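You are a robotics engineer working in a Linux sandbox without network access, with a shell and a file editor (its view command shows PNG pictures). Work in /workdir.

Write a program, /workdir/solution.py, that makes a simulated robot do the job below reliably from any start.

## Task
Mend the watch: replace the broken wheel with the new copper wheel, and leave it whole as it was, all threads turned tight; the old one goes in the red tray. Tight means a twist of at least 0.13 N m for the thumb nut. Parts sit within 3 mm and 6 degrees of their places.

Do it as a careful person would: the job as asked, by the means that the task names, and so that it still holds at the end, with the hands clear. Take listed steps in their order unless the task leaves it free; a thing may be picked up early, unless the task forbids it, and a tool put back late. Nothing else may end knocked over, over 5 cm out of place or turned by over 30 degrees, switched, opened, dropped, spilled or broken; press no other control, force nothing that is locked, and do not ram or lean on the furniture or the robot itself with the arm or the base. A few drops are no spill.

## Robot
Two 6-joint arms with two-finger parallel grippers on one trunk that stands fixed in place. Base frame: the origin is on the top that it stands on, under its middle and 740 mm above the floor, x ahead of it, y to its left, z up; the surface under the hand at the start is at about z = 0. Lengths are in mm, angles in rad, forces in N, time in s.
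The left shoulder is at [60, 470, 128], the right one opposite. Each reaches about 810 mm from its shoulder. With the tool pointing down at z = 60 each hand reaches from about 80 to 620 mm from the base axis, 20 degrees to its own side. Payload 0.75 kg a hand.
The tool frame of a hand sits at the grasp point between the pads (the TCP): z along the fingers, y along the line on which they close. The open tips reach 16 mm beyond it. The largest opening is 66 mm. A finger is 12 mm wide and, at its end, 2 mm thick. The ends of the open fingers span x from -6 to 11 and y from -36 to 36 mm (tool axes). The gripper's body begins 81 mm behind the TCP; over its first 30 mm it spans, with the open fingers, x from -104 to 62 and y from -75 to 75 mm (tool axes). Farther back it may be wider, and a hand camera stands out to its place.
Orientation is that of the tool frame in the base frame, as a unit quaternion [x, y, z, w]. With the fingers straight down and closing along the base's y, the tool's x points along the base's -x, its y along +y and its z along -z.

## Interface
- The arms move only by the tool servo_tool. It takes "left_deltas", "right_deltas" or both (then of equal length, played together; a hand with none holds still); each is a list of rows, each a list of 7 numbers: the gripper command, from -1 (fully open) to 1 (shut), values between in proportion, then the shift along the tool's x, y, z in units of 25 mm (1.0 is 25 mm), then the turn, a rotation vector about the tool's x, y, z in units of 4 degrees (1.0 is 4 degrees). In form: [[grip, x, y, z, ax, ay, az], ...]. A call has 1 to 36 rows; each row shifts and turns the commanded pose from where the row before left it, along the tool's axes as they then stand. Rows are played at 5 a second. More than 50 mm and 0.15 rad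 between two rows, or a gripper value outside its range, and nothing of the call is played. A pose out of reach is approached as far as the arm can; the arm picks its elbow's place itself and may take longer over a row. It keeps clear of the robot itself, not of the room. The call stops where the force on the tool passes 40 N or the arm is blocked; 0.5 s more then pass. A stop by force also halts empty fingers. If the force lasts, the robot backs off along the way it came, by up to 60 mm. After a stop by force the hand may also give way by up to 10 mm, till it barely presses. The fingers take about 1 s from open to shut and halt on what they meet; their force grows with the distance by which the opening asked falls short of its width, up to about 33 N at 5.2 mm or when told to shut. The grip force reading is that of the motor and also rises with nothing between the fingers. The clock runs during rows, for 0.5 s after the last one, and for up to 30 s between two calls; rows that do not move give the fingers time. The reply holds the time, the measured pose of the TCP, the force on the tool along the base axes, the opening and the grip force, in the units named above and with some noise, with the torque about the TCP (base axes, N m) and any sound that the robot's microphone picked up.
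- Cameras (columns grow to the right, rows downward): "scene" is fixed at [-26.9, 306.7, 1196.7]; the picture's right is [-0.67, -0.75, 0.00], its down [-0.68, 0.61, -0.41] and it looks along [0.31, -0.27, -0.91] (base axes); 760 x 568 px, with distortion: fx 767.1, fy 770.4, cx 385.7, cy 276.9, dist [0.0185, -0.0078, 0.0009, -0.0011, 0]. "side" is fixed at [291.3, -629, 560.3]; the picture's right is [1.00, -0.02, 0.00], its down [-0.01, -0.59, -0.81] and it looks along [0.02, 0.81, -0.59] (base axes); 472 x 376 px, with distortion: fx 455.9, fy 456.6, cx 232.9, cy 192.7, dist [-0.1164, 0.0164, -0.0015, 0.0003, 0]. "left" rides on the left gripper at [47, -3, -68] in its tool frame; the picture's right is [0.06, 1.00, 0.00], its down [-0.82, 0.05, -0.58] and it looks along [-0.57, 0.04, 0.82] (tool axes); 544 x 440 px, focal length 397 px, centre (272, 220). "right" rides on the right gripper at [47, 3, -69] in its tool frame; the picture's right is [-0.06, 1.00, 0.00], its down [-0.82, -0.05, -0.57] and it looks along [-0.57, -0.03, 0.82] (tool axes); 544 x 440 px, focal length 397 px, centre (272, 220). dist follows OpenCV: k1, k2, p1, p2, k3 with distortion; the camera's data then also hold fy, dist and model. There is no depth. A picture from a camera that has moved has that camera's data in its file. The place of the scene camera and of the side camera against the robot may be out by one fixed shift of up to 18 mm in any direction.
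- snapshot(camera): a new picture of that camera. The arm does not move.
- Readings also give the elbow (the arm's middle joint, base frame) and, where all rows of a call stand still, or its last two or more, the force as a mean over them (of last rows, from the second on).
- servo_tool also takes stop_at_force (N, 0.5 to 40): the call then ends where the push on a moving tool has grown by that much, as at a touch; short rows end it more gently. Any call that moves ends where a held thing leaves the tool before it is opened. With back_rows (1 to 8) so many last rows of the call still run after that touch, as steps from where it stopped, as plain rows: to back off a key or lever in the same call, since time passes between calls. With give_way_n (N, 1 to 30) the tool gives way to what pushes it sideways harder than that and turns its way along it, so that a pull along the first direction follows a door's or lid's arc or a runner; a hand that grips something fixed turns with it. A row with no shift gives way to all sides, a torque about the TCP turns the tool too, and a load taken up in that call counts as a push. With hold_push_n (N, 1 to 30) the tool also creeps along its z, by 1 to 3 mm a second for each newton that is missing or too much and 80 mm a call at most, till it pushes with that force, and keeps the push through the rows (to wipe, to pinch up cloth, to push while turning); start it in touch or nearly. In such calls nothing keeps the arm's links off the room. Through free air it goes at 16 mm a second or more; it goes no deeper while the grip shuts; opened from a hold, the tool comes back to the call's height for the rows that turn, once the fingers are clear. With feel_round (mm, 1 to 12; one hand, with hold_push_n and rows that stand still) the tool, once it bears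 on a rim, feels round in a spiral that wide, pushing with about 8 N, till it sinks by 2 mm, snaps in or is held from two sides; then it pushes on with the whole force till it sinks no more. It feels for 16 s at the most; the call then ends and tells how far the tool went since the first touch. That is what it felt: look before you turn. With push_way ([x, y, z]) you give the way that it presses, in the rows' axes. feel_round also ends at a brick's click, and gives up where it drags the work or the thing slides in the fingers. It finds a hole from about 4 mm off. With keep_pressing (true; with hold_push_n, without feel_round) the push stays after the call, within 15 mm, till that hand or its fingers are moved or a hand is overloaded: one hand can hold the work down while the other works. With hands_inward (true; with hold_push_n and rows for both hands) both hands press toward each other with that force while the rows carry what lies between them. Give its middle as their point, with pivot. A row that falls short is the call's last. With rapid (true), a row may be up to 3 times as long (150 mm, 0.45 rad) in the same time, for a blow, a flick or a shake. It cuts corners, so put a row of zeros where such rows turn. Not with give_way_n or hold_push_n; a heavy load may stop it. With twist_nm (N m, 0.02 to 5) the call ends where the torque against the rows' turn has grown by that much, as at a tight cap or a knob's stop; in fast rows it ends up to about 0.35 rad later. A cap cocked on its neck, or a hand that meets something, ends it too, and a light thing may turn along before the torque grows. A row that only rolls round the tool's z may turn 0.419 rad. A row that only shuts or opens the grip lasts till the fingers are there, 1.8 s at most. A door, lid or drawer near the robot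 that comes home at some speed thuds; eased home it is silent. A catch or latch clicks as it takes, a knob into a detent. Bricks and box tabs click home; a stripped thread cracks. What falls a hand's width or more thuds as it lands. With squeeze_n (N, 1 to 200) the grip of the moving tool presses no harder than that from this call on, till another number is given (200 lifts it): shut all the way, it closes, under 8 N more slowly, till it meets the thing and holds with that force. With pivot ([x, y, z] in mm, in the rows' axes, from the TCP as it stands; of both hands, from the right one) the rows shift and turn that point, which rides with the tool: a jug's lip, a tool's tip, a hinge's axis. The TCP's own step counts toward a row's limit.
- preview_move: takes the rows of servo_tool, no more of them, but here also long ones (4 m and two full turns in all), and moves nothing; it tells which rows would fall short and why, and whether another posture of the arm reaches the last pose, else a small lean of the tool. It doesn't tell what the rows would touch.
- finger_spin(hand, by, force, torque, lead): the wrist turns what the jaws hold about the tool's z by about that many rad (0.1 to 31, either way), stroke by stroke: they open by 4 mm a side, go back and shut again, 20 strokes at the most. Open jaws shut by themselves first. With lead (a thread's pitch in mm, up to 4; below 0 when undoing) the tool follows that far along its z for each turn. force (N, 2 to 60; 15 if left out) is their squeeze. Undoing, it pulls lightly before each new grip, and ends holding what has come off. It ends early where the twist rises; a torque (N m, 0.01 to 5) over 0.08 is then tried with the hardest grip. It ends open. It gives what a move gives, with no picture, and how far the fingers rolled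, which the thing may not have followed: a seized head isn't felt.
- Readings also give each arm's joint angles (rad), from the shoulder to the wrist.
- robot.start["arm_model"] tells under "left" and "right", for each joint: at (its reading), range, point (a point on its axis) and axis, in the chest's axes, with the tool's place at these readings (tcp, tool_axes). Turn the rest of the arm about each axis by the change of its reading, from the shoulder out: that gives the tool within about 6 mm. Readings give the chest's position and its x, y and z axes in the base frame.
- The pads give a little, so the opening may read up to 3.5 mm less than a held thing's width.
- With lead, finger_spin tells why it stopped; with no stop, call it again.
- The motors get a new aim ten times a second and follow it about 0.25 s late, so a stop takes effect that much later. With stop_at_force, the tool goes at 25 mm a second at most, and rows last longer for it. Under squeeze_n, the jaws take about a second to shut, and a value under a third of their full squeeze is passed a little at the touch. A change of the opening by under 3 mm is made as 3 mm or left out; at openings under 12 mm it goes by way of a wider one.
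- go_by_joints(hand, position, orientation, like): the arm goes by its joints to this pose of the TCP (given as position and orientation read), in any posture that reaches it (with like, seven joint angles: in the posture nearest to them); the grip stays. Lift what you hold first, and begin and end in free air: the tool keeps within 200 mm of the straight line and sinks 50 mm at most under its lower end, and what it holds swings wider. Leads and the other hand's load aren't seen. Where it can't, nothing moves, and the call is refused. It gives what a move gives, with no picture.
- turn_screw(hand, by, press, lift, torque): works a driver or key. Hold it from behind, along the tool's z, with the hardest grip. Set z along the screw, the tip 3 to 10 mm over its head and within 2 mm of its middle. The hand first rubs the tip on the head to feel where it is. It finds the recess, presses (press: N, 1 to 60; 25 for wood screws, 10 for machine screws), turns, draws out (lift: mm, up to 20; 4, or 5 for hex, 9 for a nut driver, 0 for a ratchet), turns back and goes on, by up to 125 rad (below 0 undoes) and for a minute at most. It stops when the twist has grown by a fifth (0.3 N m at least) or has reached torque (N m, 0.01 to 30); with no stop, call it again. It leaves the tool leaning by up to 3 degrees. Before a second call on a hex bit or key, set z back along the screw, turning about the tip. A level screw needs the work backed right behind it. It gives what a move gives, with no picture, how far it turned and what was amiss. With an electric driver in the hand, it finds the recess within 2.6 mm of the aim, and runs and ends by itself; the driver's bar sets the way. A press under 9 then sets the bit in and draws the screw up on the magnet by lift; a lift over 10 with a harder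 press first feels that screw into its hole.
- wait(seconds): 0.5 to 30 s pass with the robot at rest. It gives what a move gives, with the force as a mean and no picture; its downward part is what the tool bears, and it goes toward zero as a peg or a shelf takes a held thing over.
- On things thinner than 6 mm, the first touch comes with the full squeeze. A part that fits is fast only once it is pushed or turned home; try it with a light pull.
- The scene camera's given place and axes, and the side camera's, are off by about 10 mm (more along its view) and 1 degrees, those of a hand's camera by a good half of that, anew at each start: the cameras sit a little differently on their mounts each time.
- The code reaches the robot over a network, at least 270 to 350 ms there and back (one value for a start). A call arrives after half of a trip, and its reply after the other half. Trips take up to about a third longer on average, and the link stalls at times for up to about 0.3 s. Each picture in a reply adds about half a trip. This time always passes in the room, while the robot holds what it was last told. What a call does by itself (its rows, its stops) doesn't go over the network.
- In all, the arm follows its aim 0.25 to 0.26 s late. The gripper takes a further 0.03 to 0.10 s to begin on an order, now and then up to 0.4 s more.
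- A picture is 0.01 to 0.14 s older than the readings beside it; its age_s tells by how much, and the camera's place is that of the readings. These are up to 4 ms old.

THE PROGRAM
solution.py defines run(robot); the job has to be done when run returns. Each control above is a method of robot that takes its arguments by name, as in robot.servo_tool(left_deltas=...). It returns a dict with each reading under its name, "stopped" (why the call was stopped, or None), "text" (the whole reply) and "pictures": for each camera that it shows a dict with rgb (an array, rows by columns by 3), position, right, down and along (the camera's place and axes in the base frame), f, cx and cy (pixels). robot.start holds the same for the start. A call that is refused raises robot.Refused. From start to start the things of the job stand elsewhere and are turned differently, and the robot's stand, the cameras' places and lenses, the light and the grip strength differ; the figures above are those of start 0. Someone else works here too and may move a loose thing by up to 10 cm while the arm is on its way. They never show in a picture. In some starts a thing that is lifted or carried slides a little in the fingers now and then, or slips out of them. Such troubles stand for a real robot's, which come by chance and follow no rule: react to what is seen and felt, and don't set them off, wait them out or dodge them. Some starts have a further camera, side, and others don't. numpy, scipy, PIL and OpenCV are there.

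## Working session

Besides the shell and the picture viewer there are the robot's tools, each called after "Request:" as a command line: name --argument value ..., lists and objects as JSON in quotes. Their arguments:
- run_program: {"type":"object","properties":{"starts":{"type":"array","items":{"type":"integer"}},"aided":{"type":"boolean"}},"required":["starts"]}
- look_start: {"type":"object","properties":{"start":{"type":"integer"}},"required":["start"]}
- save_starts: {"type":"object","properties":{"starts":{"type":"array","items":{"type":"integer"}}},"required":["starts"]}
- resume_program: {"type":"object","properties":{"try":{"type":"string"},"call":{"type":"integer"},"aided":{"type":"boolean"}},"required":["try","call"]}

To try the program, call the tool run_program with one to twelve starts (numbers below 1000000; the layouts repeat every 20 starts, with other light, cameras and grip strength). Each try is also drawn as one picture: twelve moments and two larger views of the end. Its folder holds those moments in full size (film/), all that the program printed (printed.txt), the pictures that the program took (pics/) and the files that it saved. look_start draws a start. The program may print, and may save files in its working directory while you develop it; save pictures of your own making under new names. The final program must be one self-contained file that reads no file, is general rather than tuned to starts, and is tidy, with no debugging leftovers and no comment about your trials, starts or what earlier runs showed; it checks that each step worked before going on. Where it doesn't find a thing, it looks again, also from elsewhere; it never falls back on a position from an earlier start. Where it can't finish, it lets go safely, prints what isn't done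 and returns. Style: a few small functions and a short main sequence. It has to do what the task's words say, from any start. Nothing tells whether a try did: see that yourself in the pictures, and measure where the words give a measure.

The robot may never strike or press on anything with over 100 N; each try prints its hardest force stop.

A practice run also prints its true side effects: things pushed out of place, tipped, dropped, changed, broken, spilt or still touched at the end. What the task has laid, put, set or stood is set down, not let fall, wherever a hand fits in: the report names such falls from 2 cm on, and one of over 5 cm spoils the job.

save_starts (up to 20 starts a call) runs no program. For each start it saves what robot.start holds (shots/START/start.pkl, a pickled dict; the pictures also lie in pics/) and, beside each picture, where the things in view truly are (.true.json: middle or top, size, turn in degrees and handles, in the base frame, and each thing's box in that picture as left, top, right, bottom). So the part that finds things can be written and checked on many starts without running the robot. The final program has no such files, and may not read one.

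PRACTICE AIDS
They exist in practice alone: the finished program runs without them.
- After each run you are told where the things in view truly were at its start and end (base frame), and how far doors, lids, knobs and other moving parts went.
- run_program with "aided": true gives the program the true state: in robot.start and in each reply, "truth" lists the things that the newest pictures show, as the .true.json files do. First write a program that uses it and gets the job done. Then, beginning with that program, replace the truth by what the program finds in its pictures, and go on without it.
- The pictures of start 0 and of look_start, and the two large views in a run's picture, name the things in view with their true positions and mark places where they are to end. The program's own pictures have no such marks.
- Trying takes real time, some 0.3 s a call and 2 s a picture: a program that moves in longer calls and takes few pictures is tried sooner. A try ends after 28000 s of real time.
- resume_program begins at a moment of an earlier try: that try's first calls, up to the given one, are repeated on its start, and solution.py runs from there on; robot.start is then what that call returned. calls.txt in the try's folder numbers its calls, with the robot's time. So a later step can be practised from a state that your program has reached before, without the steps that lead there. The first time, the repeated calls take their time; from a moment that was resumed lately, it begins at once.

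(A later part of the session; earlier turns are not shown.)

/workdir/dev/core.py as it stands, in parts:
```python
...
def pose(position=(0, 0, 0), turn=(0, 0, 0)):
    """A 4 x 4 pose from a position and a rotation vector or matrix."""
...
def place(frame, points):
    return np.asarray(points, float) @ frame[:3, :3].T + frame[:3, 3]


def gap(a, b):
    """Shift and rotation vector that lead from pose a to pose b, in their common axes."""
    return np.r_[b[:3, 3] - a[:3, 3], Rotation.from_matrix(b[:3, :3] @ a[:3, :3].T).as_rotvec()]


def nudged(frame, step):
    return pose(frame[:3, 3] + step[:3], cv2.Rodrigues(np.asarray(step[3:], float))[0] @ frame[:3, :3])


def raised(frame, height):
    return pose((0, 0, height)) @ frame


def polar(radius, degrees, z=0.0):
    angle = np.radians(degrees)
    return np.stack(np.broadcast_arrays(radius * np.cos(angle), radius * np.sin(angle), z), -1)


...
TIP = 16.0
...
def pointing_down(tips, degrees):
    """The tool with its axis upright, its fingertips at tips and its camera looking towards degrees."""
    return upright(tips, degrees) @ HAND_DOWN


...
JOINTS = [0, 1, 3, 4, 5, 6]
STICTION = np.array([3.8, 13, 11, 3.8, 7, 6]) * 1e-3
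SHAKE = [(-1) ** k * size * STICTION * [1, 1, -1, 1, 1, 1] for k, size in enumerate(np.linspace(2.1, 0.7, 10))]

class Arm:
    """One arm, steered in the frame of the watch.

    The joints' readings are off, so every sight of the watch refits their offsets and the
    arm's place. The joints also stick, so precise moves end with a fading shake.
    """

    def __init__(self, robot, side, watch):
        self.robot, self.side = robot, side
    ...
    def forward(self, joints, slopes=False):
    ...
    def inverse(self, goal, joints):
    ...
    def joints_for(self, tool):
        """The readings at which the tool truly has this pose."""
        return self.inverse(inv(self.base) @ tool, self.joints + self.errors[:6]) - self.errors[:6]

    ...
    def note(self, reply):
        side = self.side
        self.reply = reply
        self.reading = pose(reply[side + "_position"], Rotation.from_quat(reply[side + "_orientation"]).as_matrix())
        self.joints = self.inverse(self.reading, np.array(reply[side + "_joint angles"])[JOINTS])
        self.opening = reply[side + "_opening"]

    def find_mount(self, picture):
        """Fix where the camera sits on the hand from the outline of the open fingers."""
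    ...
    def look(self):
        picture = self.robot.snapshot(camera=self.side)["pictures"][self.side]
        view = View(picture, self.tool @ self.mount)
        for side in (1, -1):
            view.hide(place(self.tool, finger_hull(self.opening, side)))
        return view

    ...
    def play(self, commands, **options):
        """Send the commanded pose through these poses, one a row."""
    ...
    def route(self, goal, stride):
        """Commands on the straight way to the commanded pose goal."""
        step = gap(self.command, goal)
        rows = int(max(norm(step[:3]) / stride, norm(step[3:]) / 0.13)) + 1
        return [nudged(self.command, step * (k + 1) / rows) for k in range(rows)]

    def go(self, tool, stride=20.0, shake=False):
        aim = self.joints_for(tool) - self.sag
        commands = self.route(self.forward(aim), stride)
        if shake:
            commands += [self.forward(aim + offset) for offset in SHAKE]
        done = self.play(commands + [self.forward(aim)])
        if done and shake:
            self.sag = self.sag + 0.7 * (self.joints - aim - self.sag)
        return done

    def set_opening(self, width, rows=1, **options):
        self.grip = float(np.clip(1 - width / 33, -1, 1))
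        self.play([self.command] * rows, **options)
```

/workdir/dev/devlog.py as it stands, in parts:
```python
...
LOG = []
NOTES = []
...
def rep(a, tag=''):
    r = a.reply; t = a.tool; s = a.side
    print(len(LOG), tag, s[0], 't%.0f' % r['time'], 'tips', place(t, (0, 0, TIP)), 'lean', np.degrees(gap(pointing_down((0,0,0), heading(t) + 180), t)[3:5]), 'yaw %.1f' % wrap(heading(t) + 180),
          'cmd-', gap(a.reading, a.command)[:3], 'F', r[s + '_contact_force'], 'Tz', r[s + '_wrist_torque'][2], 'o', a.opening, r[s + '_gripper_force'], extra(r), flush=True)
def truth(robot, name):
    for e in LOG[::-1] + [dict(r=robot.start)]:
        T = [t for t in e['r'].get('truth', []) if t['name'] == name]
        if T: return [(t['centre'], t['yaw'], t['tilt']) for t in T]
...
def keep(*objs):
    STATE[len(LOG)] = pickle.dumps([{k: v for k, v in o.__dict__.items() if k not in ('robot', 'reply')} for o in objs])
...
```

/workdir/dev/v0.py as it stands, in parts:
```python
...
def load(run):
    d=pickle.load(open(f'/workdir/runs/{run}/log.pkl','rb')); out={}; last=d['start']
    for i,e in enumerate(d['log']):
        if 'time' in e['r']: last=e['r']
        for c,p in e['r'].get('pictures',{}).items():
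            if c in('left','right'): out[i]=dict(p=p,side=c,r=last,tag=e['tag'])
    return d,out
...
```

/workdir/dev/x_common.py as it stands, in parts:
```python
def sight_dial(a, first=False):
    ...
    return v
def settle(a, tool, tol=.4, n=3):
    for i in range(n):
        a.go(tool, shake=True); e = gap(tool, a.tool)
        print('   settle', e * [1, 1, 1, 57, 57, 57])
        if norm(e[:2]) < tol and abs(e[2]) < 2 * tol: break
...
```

Request:
run_program --starts '[0]' --aided true

```text
start 0: the program ran to its end; ended at 120 s after 77 calls; force stops 0; side effects: none; picture: runs/007_start0/film.png
truly, at the start (base frame, mm): brass centre wheel middle [318.0, 60.0, 27.0], turned -90.0 degrees; copper wheel middle [145.0, -134.0, 9.0], turned -156.0 degrees; small steel wheel middle [298.0, 25.0, 21.0], turned 71.0 degrees; dial ring middle [318.0, 60.0, 36.0], turned -90.0 degrees; short hour hand middle [309.0, 44.0, 46.0], turned 150.0 degrees; long minute hand middle [343.0, 60.0, 56.0], turned -90.0 degrees; thumb nut middle [354.0, -2.0, 45.0], turned -90.0 degrees; thumb nut middle [354.0, 122.0, 45.0], turned -90.0 degrees; thumb nut middle [246.0, 60.0, 45.0], turned -90.0 degrees; centre cap middle [318.0, 60.0, 68.0], turned -90.0 degrees; broken wheel middle [307.0, 103.0, 21.0], turned -66.0 degrees; watch scrap top [321.0, -151.0, 4.0], turned 2.0 degrees; watch case middle [358.0, 60.0, 38.0], turned -90.0 degrees; red tray middle [321.0, -151.0, 10.0], turned 2.0 degrees; leaflet middle [621.0, 91.0, 133.0], turned -87.0 degrees; green plug middle [407.0, 518.0, 6.0], turned -90.0 degrees
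truly, at the end (base frame, mm): brass centre wheel middle [318.0, 60.0, 27.0], turned -90.0 degrees; copper wheel middle [145.0, -134.0, 9.0], turned -156.0 degrees; dial ring middle [318.0, 60.0, 36.0], turned -90.0 degrees; short hour hand middle [309.0, 44.0, 46.0], turned 150.0 degrees; long minute hand middle [343.0, 60.0, 56.0], turned -90.0 degrees; thumb nut middle [354.0, -2.0, 45.0], turned -90.0 degrees; thumb nut middle [354.0, 122.0, 45.0], turned -90.0 degrees; thumb nut middle [246.0, 60.0, 45.0], turned -90.0 degrees; centre cap middle [318.0, 60.0, 68.0], turned -90.0 degrees; broken wheel middle [307.0, 103.0, 21.0], turned -66.0 degrees; watch scrap top [321.0, -151.0, 4.0], turned 2.0 degrees; watch case middle [358.0, 60.0, 38.0], turned -90.0 degrees; red tray middle [321.0, -151.0, 10.0], turned 2.0 degrees; leaflet middle [621.0, 91.0, 133.0], turned -87.0 degrees

rnd0 [ 0.68 -2.15  0.59] qerr [  0.15   9.16 -15.95   1.01   9.44   1.99] up [ 1.25  7.28  9.53 10.81  1.43 -3.52] dn [ -7.01 -22.19  -7.57   8.04  -5.31 -12.44]
rnd0 [-0.32 -0.05  0.79] qerr [-0.48 -1.45 -0.46  2.69  0.92 -0.96] up [ 1.25  7.28  9.99 10.81  1.43 -3.52] dn [ -7.01 -20.74  -7.57   5.73  -6.22 -12.44]
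rnd0 [-1.92 -0.75 -1.41] qerr [ 4.95  1.79  2.07 -0.83 -2.03  1.1 ] up [-4.08  4.2   7.92 10.81  1.43 -3.52] dn [ -7.01 -20.74  -7.57   6.56  -4.19 -12.44]
rnd0 [-1.42 -1.15  0.99] qerr [ 4.3   2.25 -6.77 -0.83  6.34  2.45] up [-4.08  4.2   7.92 11.26 -5.61 -3.52] dn [-10.93 -21.7    0.3    6.56  -4.19 -12.44]
rnd1 [ 0.67  0.01 -0.33] qerr [-1.72 -0.14  1.31  0.84 -3.    0.12] up [-4.08  3.04  5.5  10.42 -5.61 -3.52] dn [ -9.21 -21.7    0.3    6.56  -0.49 -12.44]
rnd1 [ 1.07 -0.09 -0.53] qerr [-1.63  0.3   1.32 -1.02 -4.27  2.55] up [-2.83  3.04  5.5  10.42 -2.04 -3.52] dn [ -9.21 -21.7    0.08   7.96  -0.49 -12.44]
rnd1 [ 0.47 -0.49 -0.23] qerr [-0.42 -0.73  1.88 -0.18 -5.62 -0.39] up [-2.41  3.04  5.5  10.22  3.58 -3.52] dn [ -9.21 -19.67  -1.8    7.96  -0.49 -11.45]
rnd1 [-0.13 -0.39 -0.13] qerr [-0.18  1.67 -2.13  1.85  1.28 -2.51] up [-2.23  0.06  5.5  10.22  2.3  -3.52] dn [ -9.21 -19.67   0.32   7.96  -0.49 -11.45]
rnd2 [-0.35  0.66  0.57] qerr [ 0.02  0.16 -2.18  0.19  6.49 -2.01] up [-2.25  0.06  5.5  10.22 -4.19 -2.11] dn [ -9.21 -18.53   2.51   8.15  -0.49 -11.45]
rnd2 [-0.45 -0.04  0.27] qerr [ 0.13 -0.11 -0.75  1.86  1.67  3.81] up [-2.25  0.06  5.16 10.22 -4.19 -5.93] dn [ -9.21 -18.53   2.51   8.15  -1.47 -11.45]
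rnd2 [-0.15  0.06  0.27] qerr [ 0.24 -0.56 -0.07 -0.    0.63 -5.76] up [-2.25  0.06  5.23 10.22 -4.19 -5.93] dn [ -9.21 -18.53   2.51   8.53  -2.1   -5.09]
rnd2 [0.65 0.36 0.47] qerr [-1.65 -0.5  -0.84 -0.    1.34 -3.65] up [-2.25  0.06  5.23 10.22 -4.19 -2.88] dn [ -7.18 -18.53   2.51   8.53  -3.45  -5.09]
rnd3 [ 1.23  0.22 -1.25] qerr [-2.7   1.78  1.52 -0.   -3.29 -4.7 ] up [ 0.07  0.06  5.23 10.22 -1.59  1.82] dn [ -7.18 -19.01   2.09   8.53  -3.45  -5.09]
rnd3 [ 0.23 -0.28 -0.25] qerr [-0.13 -1.72  3.47 -0.2  -6.21 -2.1 ] up [ 0.2   0.06  5.23 10.22  4.62  3.92] dn [ -7.18 -17.29  -1.38   8.53  -3.45  -5.09]
rnd3 [-1.07  0.52  0.25] qerr [ 1.24 -1.47  1.39  1.05  2.71  9.07] up [ 0.2   0.23  5.23 10.22  1.91 -5.15] dn [ -7.18 -17.29  -2.77   8.53  -3.45  -5.09]
rnd3 [-0.87  0.42  0.35] qerr [ 0.57 -2.19  2.15  1.86  0.84  6.26] up [ 0.2   2.41  5.23 10.22  1.91 -5.15] dn [ -7.37 -17.29  -4.91   7.05  -3.59 -10.75]
```

```bash
cd /workdir; cut -c1-170 runs/007_start0/printed.txt | head -40; python3 - <<'EOF'
import pickle,numpy as np
np.set_printoptions(linewidth=220, suppress=True, precision=1)
d=pickle.load(open('runs/007_start0/log.pkl','rb'))
print(d['log'][3]['r']['text'])
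EOF
```

```text
hold [-1.1  1.8  1.5] qerr [ 2.49 -9.8  10.81 -6.15 -2.49  4.62] up [ 3.8  15.5  10.    9.57  8.79  6.  ] dn [ -5.91 -19.   -21.71  -3.8   -7.   -10.02]
hold [ 0.7 -1.9  0.7] qerr [  2.18  12.15 -22.01  -3.2   14.94  -3.79] up [ 3.8   3.36 10.   12.77 -6.15  6.  ] dn [ -8.08 -19.     0.3   -3.8   -7.    -6.23]
hold [-0.1 -0.8 -1.8] qerr [ 0.09  5.76 -3.3   2.34  1.36  8.04] up [ 3.8   3.36 12.2  10.43 -6.15 -2.64] dn [ -8.17 -23.46   0.3   -3.8   -7.66  -6.23]
hold [ 1.3  0.6 -0.6] qerr [ 0.04  0.96  0.46 -7.21 -1.22  4.19] up [ 3.8   3.36 11.74 10.43 -6.15 -2.64] dn [ -8.17 -24.42   0.3    3.79  -6.44  -9.83]
wait [ 1.2  0.7 -0.3] qerr [ 0.11  0.38  0.4  -7.21 -0.58  4.26] up [ 3.8   3.36 11.74 10.43 -6.15 -2.64] dn [ -8.17 -24.42   0.3    3.79  -6.44  -9.83]
wait [1.2 0.8 0. ] qerr [ 0.26 -2.21  3.59 -7.84 -3.93  4.43] up [ 3.8   3.36 11.74 10.43 -6.15 -2.64] dn [ -8.17 -24.42   0.3    3.79  -6.44  -9.83]
wait [1.1 0.8 0.3] qerr [ 0.43 -2.45  2.97 -7.84 -3.07  4.6 ] up [ 3.8   3.36 11.74 10.43 -6.15 -2.64] dn [ -8.17 -24.42   0.3    3.79  -6.44  -9.83]
down [-0.9 -0.1 -0.6] qerr [ 0.1  -3.34  7.41  3.83 -6.37 -6.04] up [ 3.8   5.4   4.33  6.22 -6.15 -2.64] dn [ -7.9  -24.42   0.3    3.79  -0.07  -3.79]
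down [-0.6  0.1  0.2] qerr [ 0.68  0.55 -1.56  0.63  3.76  2.66] up [ 3.8   4.85  5.89  6.22 -6.15 -5.9 ] dn [ -7.9  -24.42   0.3    3.53  -3.83  -3.79]
down [ 0.5 -0.2  1.9] qerr [-0.39 -0.81 -5.03 -0.63  3.08 -0.36] up [ 3.8   4.85 10.92  6.22 -6.15 -5.9 ] dn [ -7.12 -24.42   0.3    4.16  -6.91  -2.83]
down [-0.8 -0.6 -0.4] qerr [ 3.19  0.92 -0.14 -2.76 -0.14 -0.64] up [ 0.23  2.63 11.07  8.6  -6.15 -5.9 ] dn [ -7.12 -24.42   0.3    4.16  -6.77  -2.83]
down [ 1.3  0.5 -0.5] qerr [-2.12  0.36  1.09 -1.7  -2.52 -4.  ] up [ 0.23  2.63  9.98 10.3  -6.15 -5.9 ] dn [ -4.62 -24.42   0.3    4.16  -4.25  -2.83]
down [0.9 0.3 1.2] qerr [-2.34 -0.79 -2.73  1.07  1.83 -4.42] up [ 2.19  2.63 12.71  9.23 -6.15 -2.08] dn [ -4.62 -24.42   0.3    4.16  -6.09  -2.83]
down [-0.   0.4  0.3] qerr [ 0.   -0.1  -0.84 -1.07  2.63 -1.91] up [ 2.19  2.73 13.54  9.23 -6.15 -0.17] dn [ -4.62 -24.42   0.3    5.61  -8.72  -2.83]
down [-0.3 -0.4 -0.2] qerr [-0.43  2.39 -3.21  3.4   2.95 -0.75] up [ 2.19  0.34 16.75  5.45 -6.15 -0.17] dn [ -4.62 -24.42   0.3    5.61 -11.67  -2.83]
up   [ 0.5 -0.7  0.5] qerr [-0.1   3.15 -6.79 -0.    3.64 -2.1 ] up [  1.91   0.34  16.75   5.45 -10.49  -0.17] dn [ -4.62 -26.27   8.19   5.99 -11.67  -2.83]
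up   [-0.   0.   0.3] qerr [ 0.26 -2.23  2.6  -0.63 -3.13 -1.69] up [ 1.91  0.34 16.75  5.45 -7.35  0.92] dn [ -4.62 -24.04   5.58   5.99 -11.67  -2.83]
up   [ 1.1  1.1 -2.2] qerr [-3.13 -0.71  8.51 -0.   -7.79 -5.14] up [ 1.91 -0.25 16.75  5.07  0.44  0.92] dn [ -1.11 -24.04  -2.92   5.99 -11.67  -2.83]
up   [-0.9  0.1 -2.3] qerr [ 1.64  1.84  4.71 -0.43 -2.1  -0.33] up [-0.11 -0.25 16.75  5.07  2.54  0.65] dn [ -1.11 -24.04  -7.63   5.99 -11.67  -2.83]
up   [-0.4 -1.   2.2] qerr [ 2.06 -0.07 -7.23 -0.63  4.54  0.09] up [-0.11 -0.25 16.75  5.07 -2.    0.65] dn [ -2.78 -22.67  -0.4    5.99 -11.67  -2.83]
up   [-0.4 -1.1 -0.4] qerr [ 2.16  0.74  0.15 -0.63 -3.64  0.19] up [-0.11 -0.25 16.75  5.32  1.64  0.65] dn [ -4.95 -23.41  -0.55   5.99 -11.67  -2.83]
rnd0 [ 0.05  0.2  -0.88] qerr [-0.05 -2.54  7.02 -0.62 -7.24 -2.03] up [-0.11 -0.25  8.63  5.94  1.64  0.65] dn [ -4.89 -20.87  -0.55   5.99  -3.73  -0.2 ]
rnd0 [ 0.05  0.4  -1.08] qerr [-0.98 -2.33  7.34  1.07 -6.7  -1.04] up [-0.11  0.78  8.63  4.87  7.64  1.09] dn [ -4.89 -20.87  -6.79   5.99  -3.73  -0.2 ]
rnd0 [-0.75  1.1  -0.88] qerr [-0.16 -2.88  7.57  0.62 -1.93 -0.2 ] up [-0.33  3.66  8.63  4.87  9.57  1.09] dn [ -4.89 -20.87 -14.36   5.75  -3.73  -0.2 ]
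rnd0 [0.15 0.1  2.42] qerr [-1.26 -3.1  -3.09  2.14  2.81 -1.35] up [-0.33  6.76  8.63  4.87  6.76  1.09] dn [ -4.89 -20.87 -11.27   3.61  -3.73  -0.2 ]
rnd1 [ 0.66 -1.55  0.43] qerr [  1.7    7.04 -12.84  -2.76   6.42   3.81] up [-0.33 -0.28  8.63  4.87  6.76  1.09] dn [ -6.21 -20.87   1.57   6.37  -3.73  -0.2 ]
rnd1 [ 1.36  1.65 -0.27] qerr [-3.31  0.1   0.75 -2.15  2.53  0.79] up [-0.33 -0.28  6.78  6.64  6.76  1.09] dn [ -2.9  -19.67   1.57   6.37  -5.55  -0.39]
rnd1 [0.46 1.05 0.03] qerr [-1.08  0.13 -0.3  -2.14  3.55  3.02] up [ 0.37 -0.28  6.78  8.78  6.76  1.09] dn [ -2.9  -19.67   2.97   6.37  -9.11  -0.39]
rnd1 [ 0.46 -0.65  0.03] qerr [-0.26 -0.38  0.53  0.45 -4.59  3.71] up [ 0.64 -0.28  5.16  8.33  6.76  1.09] dn [ -2.9  -19.67   2.97   6.37  -4.51  -3.5 ]
rnd2 [-1.95  1.71 -0.07] qerr [ 1.44 -4.18  7.02  0.14  4.38 -2.56] up [0.64 2.6  5.16 8.33 1.68 1.09] dn [ -3.96 -19.67  -2.94   6.37  -4.51  -0.94]
rnd2 [-0.45 -0.69  1.53] qerr [ 1.1  -0.25 -4.71  1.08  3.27 -0.94] up [0.64 2.84 5.16 8.33 1.68 1.43] dn [ -5.07 -19.67   1.77   6.37  -7.08  -0.94]
rnd2 [-0.05 -1.29  0.93] qerr [ 1.57 -1.68 -0.37 -0.15 -5.16 -0.42] up [0.64 4.53 4.43 8.33 1.68 1.43] dn [ -6.64 -19.67   1.77   6.9   -1.92  -0.94]
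rnd2 [-0.35  0.01 -1.47] qerr [ 1.29 -1.39  7.15 -1.69 -6.84  1.37] up [ 0.64  5.92 -2.73  8.33  7.82  1.43] dn [ -7.93 -19.67   1.77   6.9   -1.92  -0.94]
rnd3 [-0.76  1.2  -1.42] qerr [-0.83  6.89 -6.32  2.   14.92 -0.89] up [ 1.08  5.92  3.6   5.95 -7.1   1.43] dn [ -7.93 -25.26   1.77   6.9   -1.92  -0.94]
rnd3 [-0.16  0.4   2.68] qerr [-1.05 -4.81 -1.18  2.15  2.61 -1.13] up [ 2.13  5.92  4.78  5.95 -7.1   1.43] dn [ -7.93 -20.45   1.77   5.13  -3.84  -0.94]
rnd3 [-1.66 -0.6   0.38] qerr [ 3.13 -2.91  3.43  1.07 -2.22  3.08] up [-1.    7.53  1.34  5.95 -7.1   1.43] dn [ -7.93 -20.45   1.77   4.06  -1.62  -0.94]
rnd3 [ 0.34  0.1  -1.82] qerr [ 0.88  2.55  1.96 -3.83 -2.2   3.07] up [-1.    4.97  1.34  5.95 -5.6   1.43] dn [ -8.43 -20.45   0.91   7.89  -1.62  -3.41]
hold [ 2.7 -0.9 -0.2] qerr [ -3.08   8.8  -12.73  -3.52   6.74   1.45] up [-1.    4.97 12.97  9.09 -5.6   1.43] dn [ -4.97 -27.95   0.91   7.89  -7.66  -3.41]
hold [1.5 0.3 2.9] qerr [-2.87 -2.16 -6.49 -1.    6.01  1.29] up [ 1.49  4.97 19.46 10.09 -5.6   1.43] dn [ -4.97 -25.79   0.91   7.89 -13.67  -3.41]
hold [ 0.2  0.7 -2.3] qerr [ -0.97  -3.71  13.41  -0.17 -14.17   3.05] up [ 2.46  7.39  6.05 10.26 -5.6   1.43] dn [ -4.97 -25.79   0.91   7.89   0.5   -3.41]
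time: 8.7
left_position: [318.7, 58.1, 166.7]
left_orientation: [0.003, 1.0, 0.003, 0.0]
left_contact_force: [-6.9, 10.5, -4.0]
left_wrist_torque: [-0.18, -0.17, 0.01]
left_opening: 66.0
left_gripper_force: 0.1
left_joint angles: [1.011, 0.463, 0.0, 1.119, -0.002, 1.564, 1.005]
left_elbow: [159.0, 310.9, 370.0]
right_position: [248.3, -297.7, 217.4]
right_orientation: [0.002, 1.0, 0.004, 0.002]
right_contact_force: [4.0, 3.9, 1.4]
right_wrist_torque: [-0.08, 0.02, 0.02]
right_opening: 66.0
right_gripper_force: 0.0
right_joint angles: [0.737, -0.347, 0.0, 1.963, 0.005, 1.518, 0.74]
right_elbow: [26.0, -501.0, 429.9]
left joints allow a turn about the tool's z of: [4.014, -1.92]
chest position: [0.1, 0.2, 127.9]
chest axes: [[1.0, 0.0, 0.0], [0.0, 1.0, 0.0], [0.0, 0.0, 1.0]]
```

```bash
cd /workdir; python3 - <<'EOF'
import pickle,numpy as np
np.set_printoptions(linewidth=220, suppress=True, precision=1)
d=pickle.load(open('runs/007_start0/log.pkl','rb'))
L=[e for e in d['log'] if e['name']=='servo_tool'][2:]
N=d['notes']
J=[0,1,3,4,5,6]
qs=np.array([np.array(e['r']['left_joint angles'])[J] for e in d['log']])
print(np.unique(qs[:,3]), np.unique(qs[:,4]))
prev=None;pc=None
Lq=[np.array(e['r']['left_joint angles'])[J] for e in L]
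k=0
for n in N[:38]:
    while abs(Lq[k]-n['q']).max()>0.012 : k+=1
    q=Lq[k]; e=L[k]; k+=1
    if prev is not None: print('dcmd',(n['cmd']-pc)*1e3,'dq',(q-prev)*1e3,'lag',(n['cmd']-q)*1e3,'ik-q',(n['q']-q)*1e3)
    prev=q;pc=n['cmd']
p=d['start']['pictures']['left']; print({k:v for k,v in p.items() if k!='rgb'})
EOF
```

```text
[-0. -0. -0. -0.  0.  0.  0.] [1.3 1.3 1.4 1.4 1.4 1.4 1.4 1.4 1.4 1.4 1.4 1.4 1.4 1.4 1.4 1.4 1.4 1.4 1.4 1.4 1.4 1.4 1.5 1.5 1.5 1.5 1.5 1.5 1.5 1.5 1.5 1.5 1.5 1.5 1.5 1.5 1.5 1.5 1.5 1.5 1.5 1.5 1.5 1.5 1.6 1.6 1.6 1.6]
dcmd [ -2.5   9.8 -10.8   6.1   2.5  -4.6] dq [  0.  21. -31.   3.  14.  -7.] lag [-7.6  4.5 -1.8 12.3 -4.2 -6.4] ik-q [ 0.5  1.2 -2.1 -0.5  2.  -0.2]
dcmd [ -2.2 -33.2  30.6   3.2 -15.1  15.4] dq [ -2.  -6.  17.   5. -12.  11.] lag [ -7.8 -22.7  11.8  10.5  -7.2  -2. ] ik-q [ 0.4  0.8 -0.4  0.1  0.4  0.6]
dcmd [  6.   -5.8   3.3 -16.2  -1.4 -11. ] dq [  0.  -5.   5. -10.  -4.  -4.] lag [ -1.8 -23.5  10.1   4.3  -4.6  -9. ] ik-q [ 0.3  1.  -1.6  0.5  1.8  0.8]
dcmd [-5.7 25.8  9.  13.5 -8.6 -4.2] dq [  0.  -3.  16.  10. -14. -10.] lag [-7.5  5.4  3.2  7.8  0.8 -3.2] ik-q [ 0.4 -0.  -1.2  1.6  0.9  0.6]
dcmd [ 5.8  3.8  1.9 -5.9 -3.4  6.6] dq [ 0.  3.  2. -1.  0.  7.] lag [-1.7  6.1  3.1  2.9 -2.6 -3.7] ik-q [ 1.   1.3 -2.8 -0.6  1.3  2.2]
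dcmd [ -5.6 -14.6  10.7  -0.6 -13.4   0. ] dq [ 0.  0.  3. -2. -9. -2.] lag [-7.2 -8.5 10.8  4.3 -7.  -1.6] ik-q [-0.1  0.5 -0.1  0.1 -0.1  1.2]
dcmd [ 10.9  14.   14.    2.3 -12.7  -1.5] dq [  2.   2.  14.  -2. -14.   0.] lag [ 1.7  3.5 10.8  8.6 -5.7 -3.1] ik-q [ 1.5  0.8 -0.3 -0.   1.1  0.9]
dcmd [-10.2 -13.5   8.9   2.8  -9.4  -0.3] dq [ -4.   2.  11.   0. -12.  -2.] lag [ -4.5 -12.1   8.7  11.3  -3.1  -1.4] ik-q [ 0.2 -1.  -1.2  1.   1.1 -0.4]
dcmd [ 6.6 12.9  7.5  1.7 -7.  -1.5] dq [ 0.  0.  3.  4. -3.  0.] lag [ 2.1  0.8 13.3  9.  -7.1 -2.9] ik-q [-0.1 -1.3  0.6 -0.2 -1.  -0.9]
dcmd [  2.3   2.3  11.2  -5.8 -11.3   4.4] dq [  2.   0.  13.  -2. -11.   2.] lag [ 2.5  3.1 11.5  5.3 -7.4 -0.5] ik-q [ 0.3  0.4 -2.1 -0.3  1.3 -0.3]
dcmd [ -3.4   1.2   9.1   4.3 -12.   -1.3] dq [ 0.  3.  5.  3. -8.  0.] lag [ -0.9   1.3  15.6   6.6 -11.4  -1.8] ik-q [-0.1  0.9 -1.1  1.1  0.3  0.8]
dcmd [  3.  -26.9 -20.5  -2.9  11.2   1.1] dq [  0.   0. -12.  -3.  10.   0.] lag [  2.1 -25.6   7.2   6.7 -10.1  -0.7] ik-q [ 0.2  0.6 -1.   0.7  0.3 -0.5]
dcmd [-3.3 -4.1 -1.7 -0.3  5.8  1.5] dq [ 0. -5.  0.  0.  4.  0.] lag [ -1.2 -24.8   5.5   6.4  -8.3   0.8] ik-q [ 0.5 -0.7 -0.1  0.1 -1.  -0.1]
dcmd [ -2.8  24.5 -11.2  -0.7  12.6  -1.9] dq [-4.  0. -2.  2.  3. -3.] lag [ 0.  -0.3 -3.8  3.8  1.3  1.9] ik-q [ 1.2 -0.1 -0.8 -1.3  0.9 -0.6]
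dcmd [  5.8 -11.9 -17.3   0.5  17.3   3. ] dq [  6.   0. -11.   0.  14.   3.] lag [ -0.2 -12.2 -10.1   4.3   4.6   1.9] ik-q [-0.1  1.7 -2.4 -1.7  2.1  1.2]
dcmd [ -2.3 -11.3 -13.7  -0.4  11.7  -1.7] dq [  0.   0. -24.  -2.  19.   0.] lag [ -2.4 -23.5   0.3   5.8  -2.7   0.2] ik-q [ 0.3 -0.8  0.7  0.1 -0.6  1.7]
dcmd [-2.1 -0.5 -1.9 -0.4  5.1  0.4] dq [0. 0. 0. 0. 0. 0.] lag [ -4.5 -23.9  -1.7   5.4   2.5   0.6] ik-q [ 0.5 -0.5 -1.1  0.1  0.9  1.8]
dcmd [ -4.2  -6.4  30.    0.6 -17.2  -3.3] dq [ -4.  -9.  21.   0. -12.  -3.] lag [ -4.7 -21.4   7.3   6.   -2.7   0.3] ik-q [ 0.2 -0.5 -1.3  0.1  1.   0.5]
dcmd [  2.4  21.9 -15.1   0.6  11.9   2.3] dq [0. 0. 0. 2. 0. 1.] lag [-2.3  0.5 -7.8  4.7  9.2  1.6] ik-q [-0.8 -0.3 -1.  -0.2  1.5  0.5]
dcmd [ 2.1  2.3 -7.3  0.4  6.7 -0.6] dq [0. 0. 0. 0. 5. 0.] lag [ -0.3   2.8 -15.1   5.1  10.9   0.9] ik-q [ 0.1 -0.8 -0.8 -0.7  1.3  1.3]
dcmd [-2.3  2.9 -7.6 -0.6  1.9  0.8] dq [  0.   0. -12.   0.   7.   0.] lag [ -2.6   5.7 -10.7   4.5   5.8   1.8] ik-q [-1.  -1.1  0.6  0.9 -0.9  0.2]
dcmd [-4.   9.5 -6.2 -2.1 -5.2 -1.2] dq [  0.  14. -16.  -4.   4.   2.] lag [-6.6  1.2 -0.9  6.3 -3.4 -1.4] ik-q [-0.4  1.4 -2.4 -0.   1.6  1. ]
dcmd [ -1.7 -26.3  18.8   0.9  -4.5  -1. ] dq [-5. -5. 12.  0. -2. -2.] lag [ -3.3 -20.2   5.9   7.2  -5.9  -0.4] ik-q [-0.4 -0.5 -0.8  0.6 -0.3  0. ]
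dcmd [ 5.5  9.7 -4.9  2.2 -2.5  0.7] dq [2. 0. 0. 0. 0. 2.] lag [  0.2 -10.5   1.1   9.4  -8.4  -1.6] ik-q [-0.2 -0.5 -1.9  0.6  0.7  0.2]
dcmd [ 1.1  0.   3.   2.1 -3.6 -0.9] dq [ 0. -2.  0.  4. -7.  0.] lag [ 1.3 -8.4  4.1  7.5 -5.  -2.6] ik-q [ 0.7  1.  -1.1 -0.8 -0.5  0.9]
dcmd [-4.8 12.2 -8.7 -1.  18.3 -5.6] dq [ 0.  0.  0.  0. 10. -7.] lag [-3.5  3.8 -4.6  6.5  3.3 -1.2] ik-q [ 0.5  1.2 -1.7 -1.1  1.6 -0.2]
dcmd [-1.4  4.2 -7.  -0.3 -9.9  4. ] dq [  0.   5. -12.   0.   0.   2.] lag [-4.9  3.   0.4  6.2 -6.5  0.8] ik-q [ 0.1  0.1 -1.4 -0.2  0.5 -0.6]
dcmd [-1.1  0.2  7.  -0.7 -3.3 -1.2] dq [ 0.  0.  2.  0. -7.  0.] lag [-6.   3.2  5.4  5.5 -2.8 -0.3] ik-q [ 0.6 -1.3  0.9 -1.4 -0.9 -0.1]
dcmd [-1.6  1.7  0.4  0.7  8.1  0.5] dq [ 0.  0.  8. -2. -1.  2.] lag [-7.6  4.9 -2.3  8.2  6.3 -1.8] ik-q [ 0.3 -1.   0.5 -1.  -1.6 -0.3]
dcmd [  9.1 -30.3   4.4   0.5   2.7   1.8] dq [ 0.  0.  0.  3. 15.  0.] lag [  1.5 -25.4   2.1   5.7  -6.   -0. ] ik-q [ 0.4 -0.2 -1.5 -0.3  1.1 -0.4]
dcmd [ 0.8 -6.9  6.3 -0.7 -9.  -0.1] dq [  0. -12.   4.   0. -10.   0.] lag [  2.3 -20.3   4.4   5.   -5.   -0.1] ik-q [ 0.2  0.1 -0.3 -0.1 -1.2 -0.6]
dcmd [ 1.  29.9  1.2 -2.1 -2.6 -0.2] dq [ 5.  2.  5. -1. -5.  3.] lag [-1.7  7.6  0.6  3.9 -2.7 -3.4] ik-q [-0.7  0.  -0.7 -0.2 -1.   0.6]
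dcmd [-9.7  2.9 -1.9 -1.1 -4.   0.6] dq [-4.  5.  0. -4. -2.  0.] lag [-7.3  5.5 -1.3  6.8 -4.6 -2.8] ik-q [ 1.1  0.5 -2.2 -1.1  1.   0.6]
dcmd [ 139.3 -145.   225.1    1.6 -102.6  137.9] dq [ 143. -106.  213.   -7. -101.  136.] lag [-11.  -33.5  10.8  15.4  -6.3  -0.9] ik-q [-6.1 -5.6 -2.2  6.3  1.4  2.7]
dcmd [ 6.7 -8.8 12.7  3.5 -6.7  2.6] dq [-7. -7.  0.  7.  0.  2.] lag [  2.6 -35.3  23.5  11.9 -13.   -0.3] ik-q [ 1.2 -9.5  4.1  1.8  0.7  0.5]
dcmd [ 2.9 31.6  6.5  1.  -6.  -0.2] dq [  4. -11.  24.   2. -20.   3.] lag [ 1.5  7.3  6.  10.9  1.  -3.5] ik-q [-0.9 -0.1 -0.   0.6  0.5 -0.7]
dcmd [  1.    3.7 -17.5  -1.2   7.4  -3.1] dq [  0.   9. -12.   2.   9.  -1.] lag [ 2.5  2.   0.6  7.7 -0.6 -5.6] ik-q [ 0.  -0.5  0.2 -0.2  1.8 -0.9]
{'position': array([317.4, 201.2, 286.6]), 'right': array([-0.1,  1. ,  0. ]), 'down': array([0.8, 0. , 0.6]), 'along': array([ 0.6,  0. , -0.8]), 'f': 397.0, 'cx': 272.0, 'cy': 220.0, 'age_s': 0.086}
```

```bash
cd /workdir; python3 - <<'EOF'
import pickle,numpy as np
np.set_printoptions(linewidth=220, suppress=True, precision=4)
d=pickle.load(open('runs/007_start0/log.pkl','rb'))
J=[0,1,3,4,5,6]
qs=np.array([np.array(e['r']['left_joint angles'])[J] for e in d['log']])
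for j in range(6): print(np.unique(qs[:,j])[:30])
print(d['start']['arm_model']['left'])
print(d['start']['pictures']['left']['position'],d['start']['pictures']['left']['right'])
EOF
```

```text
[0.717 1.002 1.004 1.005 1.007 1.009 1.011 1.012 1.141 1.143 1.145 1.147 1.148 1.15  1.152 1.154]
[0.157 0.325 0.328 0.33  0.332 0.333 0.335 0.337 0.339 0.34  0.344 0.346 0.435 0.442 0.445 0.447 0.449 0.45  0.452 0.454 0.456 0.457 0.459 0.463]
[1.119 1.136 1.141 1.143 1.15  1.152 1.154 1.155 1.157 1.159 1.162 1.164 1.166 1.168 1.171 1.176 1.18  1.183 1.187 1.19  1.194 1.196 1.203 1.208 1.384 1.391 1.395 1.396 1.401 1.405]
[-0.009 -0.007 -0.005 -0.002  0.     0.002  0.003]
[1.346 1.347 1.354 1.361 1.368 1.372 1.374 1.379 1.382 1.389 1.391 1.393 1.395 1.396 1.398 1.4   1.401 1.403 1.408 1.41  1.412 1.421 1.477 1.485 1.487 1.491 1.494 1.496 1.499 1.508]
[0.714 1.    1.002 1.004 1.005 1.007 1.009 1.012 1.016 1.138 1.14  1.141 1.143 1.145 1.147 1.148 1.152 1.157 1.159]
{'at': [0.71733, 0.15656, 0.0, 1.40272, 0.00122, 1.59785, 0.71314], 'range': [[-3.05433, 3.05433], [-1.81514, 1.22173], [0.0, 0.0], [0.03491, 3.10669], [-3.05433, 3.05433], [-1.8326, 2.19911], [-3.05433, 3.05433]], 'point': [[60.0, 470.0, -48.0], [60.0, 470.0, 0.0], [60.0, 470.0, 0.0], [139.6, 400.6, 287.1], [290.3, 269.1, 289.4], [365.6, 203.3, 290.5], [364.3, 204.3, 185.8]], 'axis': [[0.0, 0.0, -1.0], [0.6574, 0.7535, 0.0], [0.0, 0.0, 0.0], [0.6574, 0.7535, 0.0], [-0.7535, 0.6574, -0.0115], [0.6574, 0.7535, -0.0012], [0.0125, -0.0094, 0.9999]], 'slides': [False, False, False, False, False, False, False], 'tcp': [363.2, 205.2, 90.8], 'tool_axes': [[-0.9999, 0.0035, 0.0118], [0.0036, 1.0, 0.0093], [-0.0117, 0.0094, -0.9999]]}
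[317.4 201.2 286.6] [-0.0563  0.9983  0.0089]
```

```bash
cd /workdir; python3 - <<'EOF'
s=open('dev/core.py').read()
s=s.replace('''        self.joints = self.inverse(self.reading, np.array(reply[side + "_joint angles"])[JOINTS])
''','''        coarse = np.array(reply[side + "_joint angles"])[JOINTS]
        frame, slopes = self.forward(coarse, True)
        weight = np.array([15, 15, 15, 1500, 1500, 1500.0])
        self.joints = coarse + np.linalg.lstsq(np.vstack([slopes * weight[:, None], 1500 * np.eye(6)]),
                                               np.r_[gap(frame, self.reading) * weight, np.zeros(6)], rcond=None)[0]
''')
open('dev/core.py','w').write(s)
EOF
cat > dev/e5.py <<'EOF'
LEVER = np.array([500, 500, 400, 200, 200, 40.])
def glide2(a, T, n=6, pre=2, relax=True):
    q0 = a.joints; t0 = a.tool; st = gap(t0, T)
    J = a.forward(q0, True)[1]
    qs = a.joints_for(T); e = qs - q0
    way = np.sign(e) * (abs(e) * LEVER > 0.15)
    mid = (a.up + a.dn) / 2
    edge = np.where(way > 0, a.up, np.where(way < 0, a.dn, mid))
    lag0 = a.inverse(a.command, q0) - q0
    near = mid + 0.75 * (edge - mid)
    cmds = [q0 + lag0 + (near - lag0) * s for s in ((1,) if pre == 1 else (0.7, 1))]
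    for k in range(1, n + 1):
        s = np.sin(k / n * np.pi / 2)
        cmds.append(a.joints_for(nudged(t0, st * s)) + near + (edge - near) * min(1, 2 * s))
    last = cmds[-1]
    cmds += [last] + ([qs + mid] if relax else [])
    a.play([a.forward(c) for c in cmds])
    lag = last - a.joints; miss = (lag - edge) * (way != 0)
    a.up = a.up + miss * np.where(way > 0, .7, .3); a.dn = a.dn + miss * np.where(way < 0, .7, .3)
    NOTES.append(dict(q0=q0, cmd=last, q=a.joints, goal=qs, way=way))
    return np.where(way != 0, lag, np.nan) * 1e3
def main(robot):
    c = truth(robot, 'dial ring')[0][0]; W = pose((c[0], c[1], 0))
    L, R = Arm(robot, 'left', W), Arm(robot, 'right', W)
    R.go(inv(W) @ pointing_down((250, -300, 200), 0))
    a = L; rng = np.random.default_rng(1)
    a.up = STICTION - a.sag; a.dn = -STICTION - a.sag
    np.set_printoptions(precision=1)
    def show(tag, T, lag):
        print(tag, gap(T, a.tool)[:3], 'qerr', (a.joints - a.joints_for(T)) * 1e3, 'lag', lag, flush=True)
    for P, n in (((0, 0, 150), 4), ((-72, 0, 130), 8)):
        T = pointing_down(P, 0); a.go(T)
        for k in range(3): show('hold', T, glide2(a, T, n))
        for k in range(5):
            T = raised(T, -5); show('down', T, glide2(a, T, n))
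        for k in range(3):
            T = raised(T, 5); show('up  ', T, glide2(a, T, n))
        for j in range(3):
            T = pose(rng.uniform(-2, 2, 3)) @ T
            for k in range(2): show('rnd%d' % j, T, glide2(a, T, n))
EOF
cat dev/core.py dev/devlog.py dev/x_common.py dev/e5.py > solution.py
```

```text
(no output)
```

Request:
run_program --starts '[0]' --aided true

```text
start 0: the program ran to its end; ended at 107 s after 37 calls; force stops 0; side effects: none; picture: runs/008_start0/film.png
truly, at the start (base frame, mm): brass centre wheel middle [318.0, 60.0, 27.0], turned -90.0 degrees; copper wheel middle [145.0, -134.0, 9.0], turned -156.0 degrees; small steel wheel middle [298.0, 25.0, 21.0], turned 71.0 degrees; dial ring middle [318.0, 60.0, 36.0], turned -90.0 degrees; short hour hand middle [309.0, 44.0, 46.0], turned 150.0 degrees; long minute hand middle [343.0, 60.0, 56.0], turned -90.0 degrees; thumb nut middle [354.0, -2.0, 45.0], turned -90.0 degrees; thumb nut middle [354.0, 122.0, 45.0], turned -90.0 degrees; thumb nut middle [246.0, 60.0, 45.0], turned -90.0 degrees; centre cap middle [318.0, 60.0, 68.0], turned -90.0 degrees; broken wheel middle [307.0, 103.0, 21.0], turned -66.0 degrees; watch scrap top [321.0, -151.0, 4.0], turned 2.0 degrees; watch case middle [358.0, 60.0, 38.0], turned -90.0 degrees; red tray middle [321.0, -151.0, 10.0], turned 2.0 degrees; leaflet middle [621.0, 91.0, 133.0], turned -87.0 degrees; green plug middle [407.0, 518.0, 6.0], turned -90.0 degrees
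truly, at the end (base frame, mm): brass centre wheel middle [318.0, 60.0, 27.0], turned -90.0 degrees; copper wheel middle [145.0, -134.0, 9.0], turned -156.0 degrees; dial ring middle [318.0, 60.0, 36.0], turned -90.0 degrees; short hour hand middle [309.0, 44.0, 46.0], turned 150.0 degrees; long minute hand middle [343.0, 60.0, 56.0], turned -90.0 degrees; thumb nut middle [354.0, -2.0, 45.0], turned -90.0 degrees; thumb nut middle [354.0, 122.0, 45.0], turned -90.0 degrees; thumb nut middle [246.0, 60.0, 45.0], turned -90.0 degrees; centre cap middle [318.0, 60.0, 68.0], turned -90.0 degrees; broken wheel middle [307.0, 103.0, 21.0], turned -66.0 degrees; watch scrap top [321.0, -151.0, 4.0], turned 2.0 degrees; watch case middle [358.0, 60.0, 38.0], turned -90.0 degrees; red tray middle [321.0, -151.0, 10.0], turned 2.0 degrees; leaflet middle [621.0, 91.0, 133.0], turned -87.0 degrees
[-2.3 -0.8 -3.7 -2.6  0.2  0.2] lag [ 3.4  nan -1.9 12.7  2.6  nan]
up   [-0.5 -0.5  0.1] qerr [ 0.8  1.  -2.   1.5  1.6  4.1] lag [  1.9 -24.3  -1.   10.5   1.1   nan]
up   [-0.3  1.5 -0.6] qerr [-0.1 -5.5 11.1 -2.5 -5.5 -0.8] lag [ -3.7 -18.4 -12.7   1.8   7.1  -5.2]
rnd0 [ 0.2 -0.   0.9] qerr [-0.4  0.3 -3.4  0.5  3.2 -2. ] lag [-3.3  nan  9.3 11.2 -5.7  nan]
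rnd0 [-0.7 -0.9 -0.3] qerr [ 2.5 -0.6  1.9 -0.5 -4.1  0.5] lag [-0.2  nan  6.4  nan -0.7  nan]
rnd1 [ 0.4 -0.1  2.3] qerr [-1.  -1.1 -5.9  1.1  5.  -2.6] lag [-3.2  5.6 -3.1  nan  0.7  nan]
rnd1 [ 0.2  0.9 -0.4] qerr [-0.3 -0.1  1.4 -2.3  1.7 -2.2] lag [ 1.2  5.3  7.3  3.2 -5.1  nan]
rnd2 [ 0.  -0.9  0.4] qerr [ 1.1  3.  -6.4 -0.4  3.4 -0.6] lag [-4.5  2.3  1.2 12.4 -1.8  nan]
rnd2 [ 0.2 -0.6 -0.2] qerr [-0.8  2.4 -3.2  2.8  0.7 -0.6] lag [ -3.4 -23.1  12.8   nan  -6.4   nan]
hold [-0.3  0.7 -0.5] qerr [ 1.4 -3.5  7.  -3.2 -5.2  3.3] lag [ -5.  -18.8   4.9  15.5  -0.9   nan]
hold [-0.6  1.1 -0.1] qerr [-2.5 -3.7  5.9  6.2 -1.4  2.7] lag [-2.1  7.1 -7.8  8.4  2.   nan]
hold [ 1.6 -0.6 -0. ] qerr [-1.3  2.8 -4.2 -3.4 -0.6  4.5] lag [ 2.6  3.3 -1.9  5.1  2.2  nan]
down [-2.1 -0.1 -0.7] qerr [ 3.8 -0.6  3.3  1.1 -0.2  0.2] lag [-1.6  nan  3.2 10.1 -1.6 -5.7]
down [0.9 0.5 0.8] qerr [-0.9 -0.4 -2.1 -3.3  3.  -0.8] lag [-2.7  4.5  6.2  7.  -4.7  nan]
down [ 0.7 -0.2  1. ] qerr [-0.1 -0.1 -3.2 -2.4  1.7  0.6] lag [-0.1  4.5  8.8 13.9 -5.5  nan]
down [-0.1  0.2 -0.5] qerr [0.  0.8 0.6 0.1 0.2 0.4] lag [ nan  3.7  7.3 13.1 -5.2  nan]
down [-0.3 -0.4  0.4] qerr [-0.1 -0.6 -0.6  2.5 -0.2  1.1] lag [ nan  4.5  8.   nan -4.9  nan]
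up   [ 0.1 -0.1 -0.4] qerr [ 0.1 -1.   3.  -0.6 -4.4  1.5] lag [  nan -18.5  -5.5   7.4   5.1   nan]
up   [-0.6  0.1 -1.1] qerr [-0.  -0.8  5.   2.6 -4.9  1.1] lag [  nan -18.   -9.6   nan   8.7   nan]
up   [-0.1 -0.4  0.3] qerr [ 0.1  2.3 -4.5  1.   4.3  2.4] lag [  nan -20.5  -3.6   6.1   2.9   nan]
rnd0 [-0.1 -0.8  0.8] qerr [ 1.3  0.9 -4.2 -0.9  1.9  5.2] lag [ -1.4 -20.7  11.    7.4  -5.4   nan]
rnd0 [-0.3 -0.3  0. ] qerr [ 1.  -0.1  0.  -0.2 -0.6  4.9] lag [ -4.3 -20.4   9.7  13.4  -4.2 -10.5]
rnd1 [-0.6  0.4  0.1] qerr [ 0.2 -3.6  5.   1.4 -3.4  1.3] lag [ -4.2 -16.9   4.7   nan  -1.  -10.3]
rnd1 [-0.4  1.2  0.6] qerr [-0.7 -3.   2.4  1.1  3.   0.8] lag [ nan  8.  -7.6  6.   1.8  nan]
rnd2 [ 0.6  0.1 -0.6] qerr [-1.6  3.1 -2.7  1.   2.7 -0.5] lag [ 0.2  4.  -4.2  5.4 -5.6  nan]
rnd2 [-0.1 -0.4 -0.8] qerr [ 1.4  0.7  1.6 -1.9 -3.6  5.3] lag [ -1.7 -18.7   4.6   7.6  -1.2   nan]
```

```bash
cd /workdir; python3 - <<'EOF'
s=open('dev/core.py').read()
a=s.index('STICTION = '); b=s.index('class Arm:')
s=s[:a]+'''FRICTION = np.array([2.6, 12, 7.5, 3.2, 5, 5]) * 1e-3
LEVERS = np.array([500, 500, 400, 200, 200, 30.0])


'''+s[b:]
a=s.index('    def go(self'); b=s.index('    def set_opening')
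s=s[:a]+'''    def go(self, tool, stride=20.0):
        """Move straight to a pose, give or take some millimetres."""
        commands = self.route(self.forward(self.joints_for(tool) - self.sag), stride)
        return self.play(commands + commands[-1:])

    def glide(self, tool, free=True, **options):
        """Move straight and gently, leading each joint by its friction. Free moves refit the sag."""
        start, first, goal = self.tool, self.joints, self.joints_for(tool)
        step = gap(start, tool)
        way = np.sign(goal - first) * (abs(goal - first) * LEVERS > 0.2)
        lead = way * FRICTION - self.sag
        before = self.inverse(self.command, first)
        aims = [before + share * (first + lead - 0.25 * way * FRICTION - before) for share in (0.7, 1)]
        for share in np.sin(np.linspace(0, np.pi / 2, 7 + int(norm(step[:3]) / 6))[1:]):
            aims.append(self.joints_for(nudged(start, step * share)) + lead - way * FRICTION * max(0, 0.25 - share / 2))
        done = self.play([self.forward(aim) for aim in aims + [aims[-1], goal - self.sag]], **options)
        if done and free:
            self.sag = self.sag + 0.5 * abs(way) * np.clip(self.joints - goal, -0.012, 0.012)
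        return done

    def settle(self, tool, tolerance=0.6, tries=4):
        for _ in range(tries):
            self.glide(tool)
            miss = gap(self.tool, tool)
            if norm(miss[:2]) < tolerance and abs(miss[2]) < 2 * tolerance:
                break

'''+s[b:]
open('dev/core.py','w').write(s)
s=open('dev/x_common.py').read()
s=s[:s.index('def settle')]
open('dev/x_common.py','w').write(s)
EOF
cat > dev/e6.py <<'EOF'
def tipsz(a): return place(a.tool, (0, 0, TIP))[2]
def at(xy, z, yaw, off=2.5): return pointing_down(np.r_[xy[:2], z] + polar(off, yaw), yaw)
def take(robot, a, name, xy, z, top, yaw, width, off=2.5):
    robot.tag = name
    a.grip = 1 - (width + 14) / 33
    a.go(at(xy, top + 14, yaw, off)); sight_dial(a)
    a.settle(at(xy, top + 4, yaw, off)); rep(a, 'over')
    a.settle(at(xy, z, yaw, off), tries=2); rep(a, 'at')
def lift(robot, a, name, h):
    a.glide(raised(a.tool, 8), free=False); rep(a, 'lift'); a.look(); print(truth(robot, name))
    a.glide(raised(a.tool, h), free=False); rep(a, 'lift'); sight_dial(a); print(truth(robot, name))
def park(robot, a, name, xy, yaw, zt, width):
    a.go(raised(a.tool, 95 - tipsz(a)))
    a.go(at(xy, 95, yaw)); a.go(at(xy, 20, yaw)); a.look(); rep(a, 'overpark')
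    a.glide(at(xy, zt + 4, yaw)); rep(a, 'near')
    a.glide(at(xy, zt - 4, yaw), free=False); rep(a, 'down'); a.look(); print(truth(robot, name))
    a.set_opening(width + 14); rep(a, 'open')
    a.glide(raised(a.tool, 20)); a.look(); print(truth(robot, name))
    a.go(raised(a.tool, 70)); a.look()
def main(robot):
    c = truth(robot, 'dial ring')[0][0]; W = pose((c[0], c[1], 0))
    L, R = Arm(robot, 'left', W), Arm(robot, 'right', W)
    for a in (L, R): print(a.find_mount(robot.start['pictures'][a.side]), gap(a.given_mount, a.mount))
    R.go(inv(W) @ pointing_down((250, -300, 200), 0))
    a = L
    a.go(pointing_down((-20, 0, 140), 0)); sight_dial(a, True)
    a.go(pointing_down((0, 30, 110), -70)); sight_dial(a)
    a.go(pointing_down((-20, 20, 110), 60)); sight_dial(a)
    for name, z, top, yaw, w, spot, pyaw in (('centre cap', 64, 74, 0, 16, (-140, 90), 0), ('long minute hand', 53, 68, 0, 19, (-150, 140), 0),
                                 ('short hour hand', 43, 68, -100, 19, (-150, 200), 0)):
        take(robot, a, name, (0, 0), z, top, yaw, w)
        zt = tipsz(a) - z + 2
        a.set_opening(0); rep(a, 'shut'); a.look()
        lift(robot, a, name, 80 - z - 8)
        keep(L, R)
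        park(robot, a, name, spot, pyaw, zt, w)
        keep(L, R)
    a.grip = -1
    a.go(pointing_down((-20, 0, 110), 0)); sight_dial(a)
    name = 'thumb nut'
    take(robot, a, name, polar(72, 60), 42.5, 50, -90, 21, off=1)
    keep(L, R); print('KEEP', len(LOG))
    for k in range(4):
        a.note(robot.finger_spin(hand='left', by=-6.0, force=40, lead=-1.0)); rep(a, 'spin'); a.look(); print(truth(robot, name))
        if a.reply['left_gripper_force'] > 5: break
EOF
cat dev/core.py dev/devlog.py dev/x_common.py dev/e6.py > solution.py; python3 -c "import solution"
```

```text
(no output)
```

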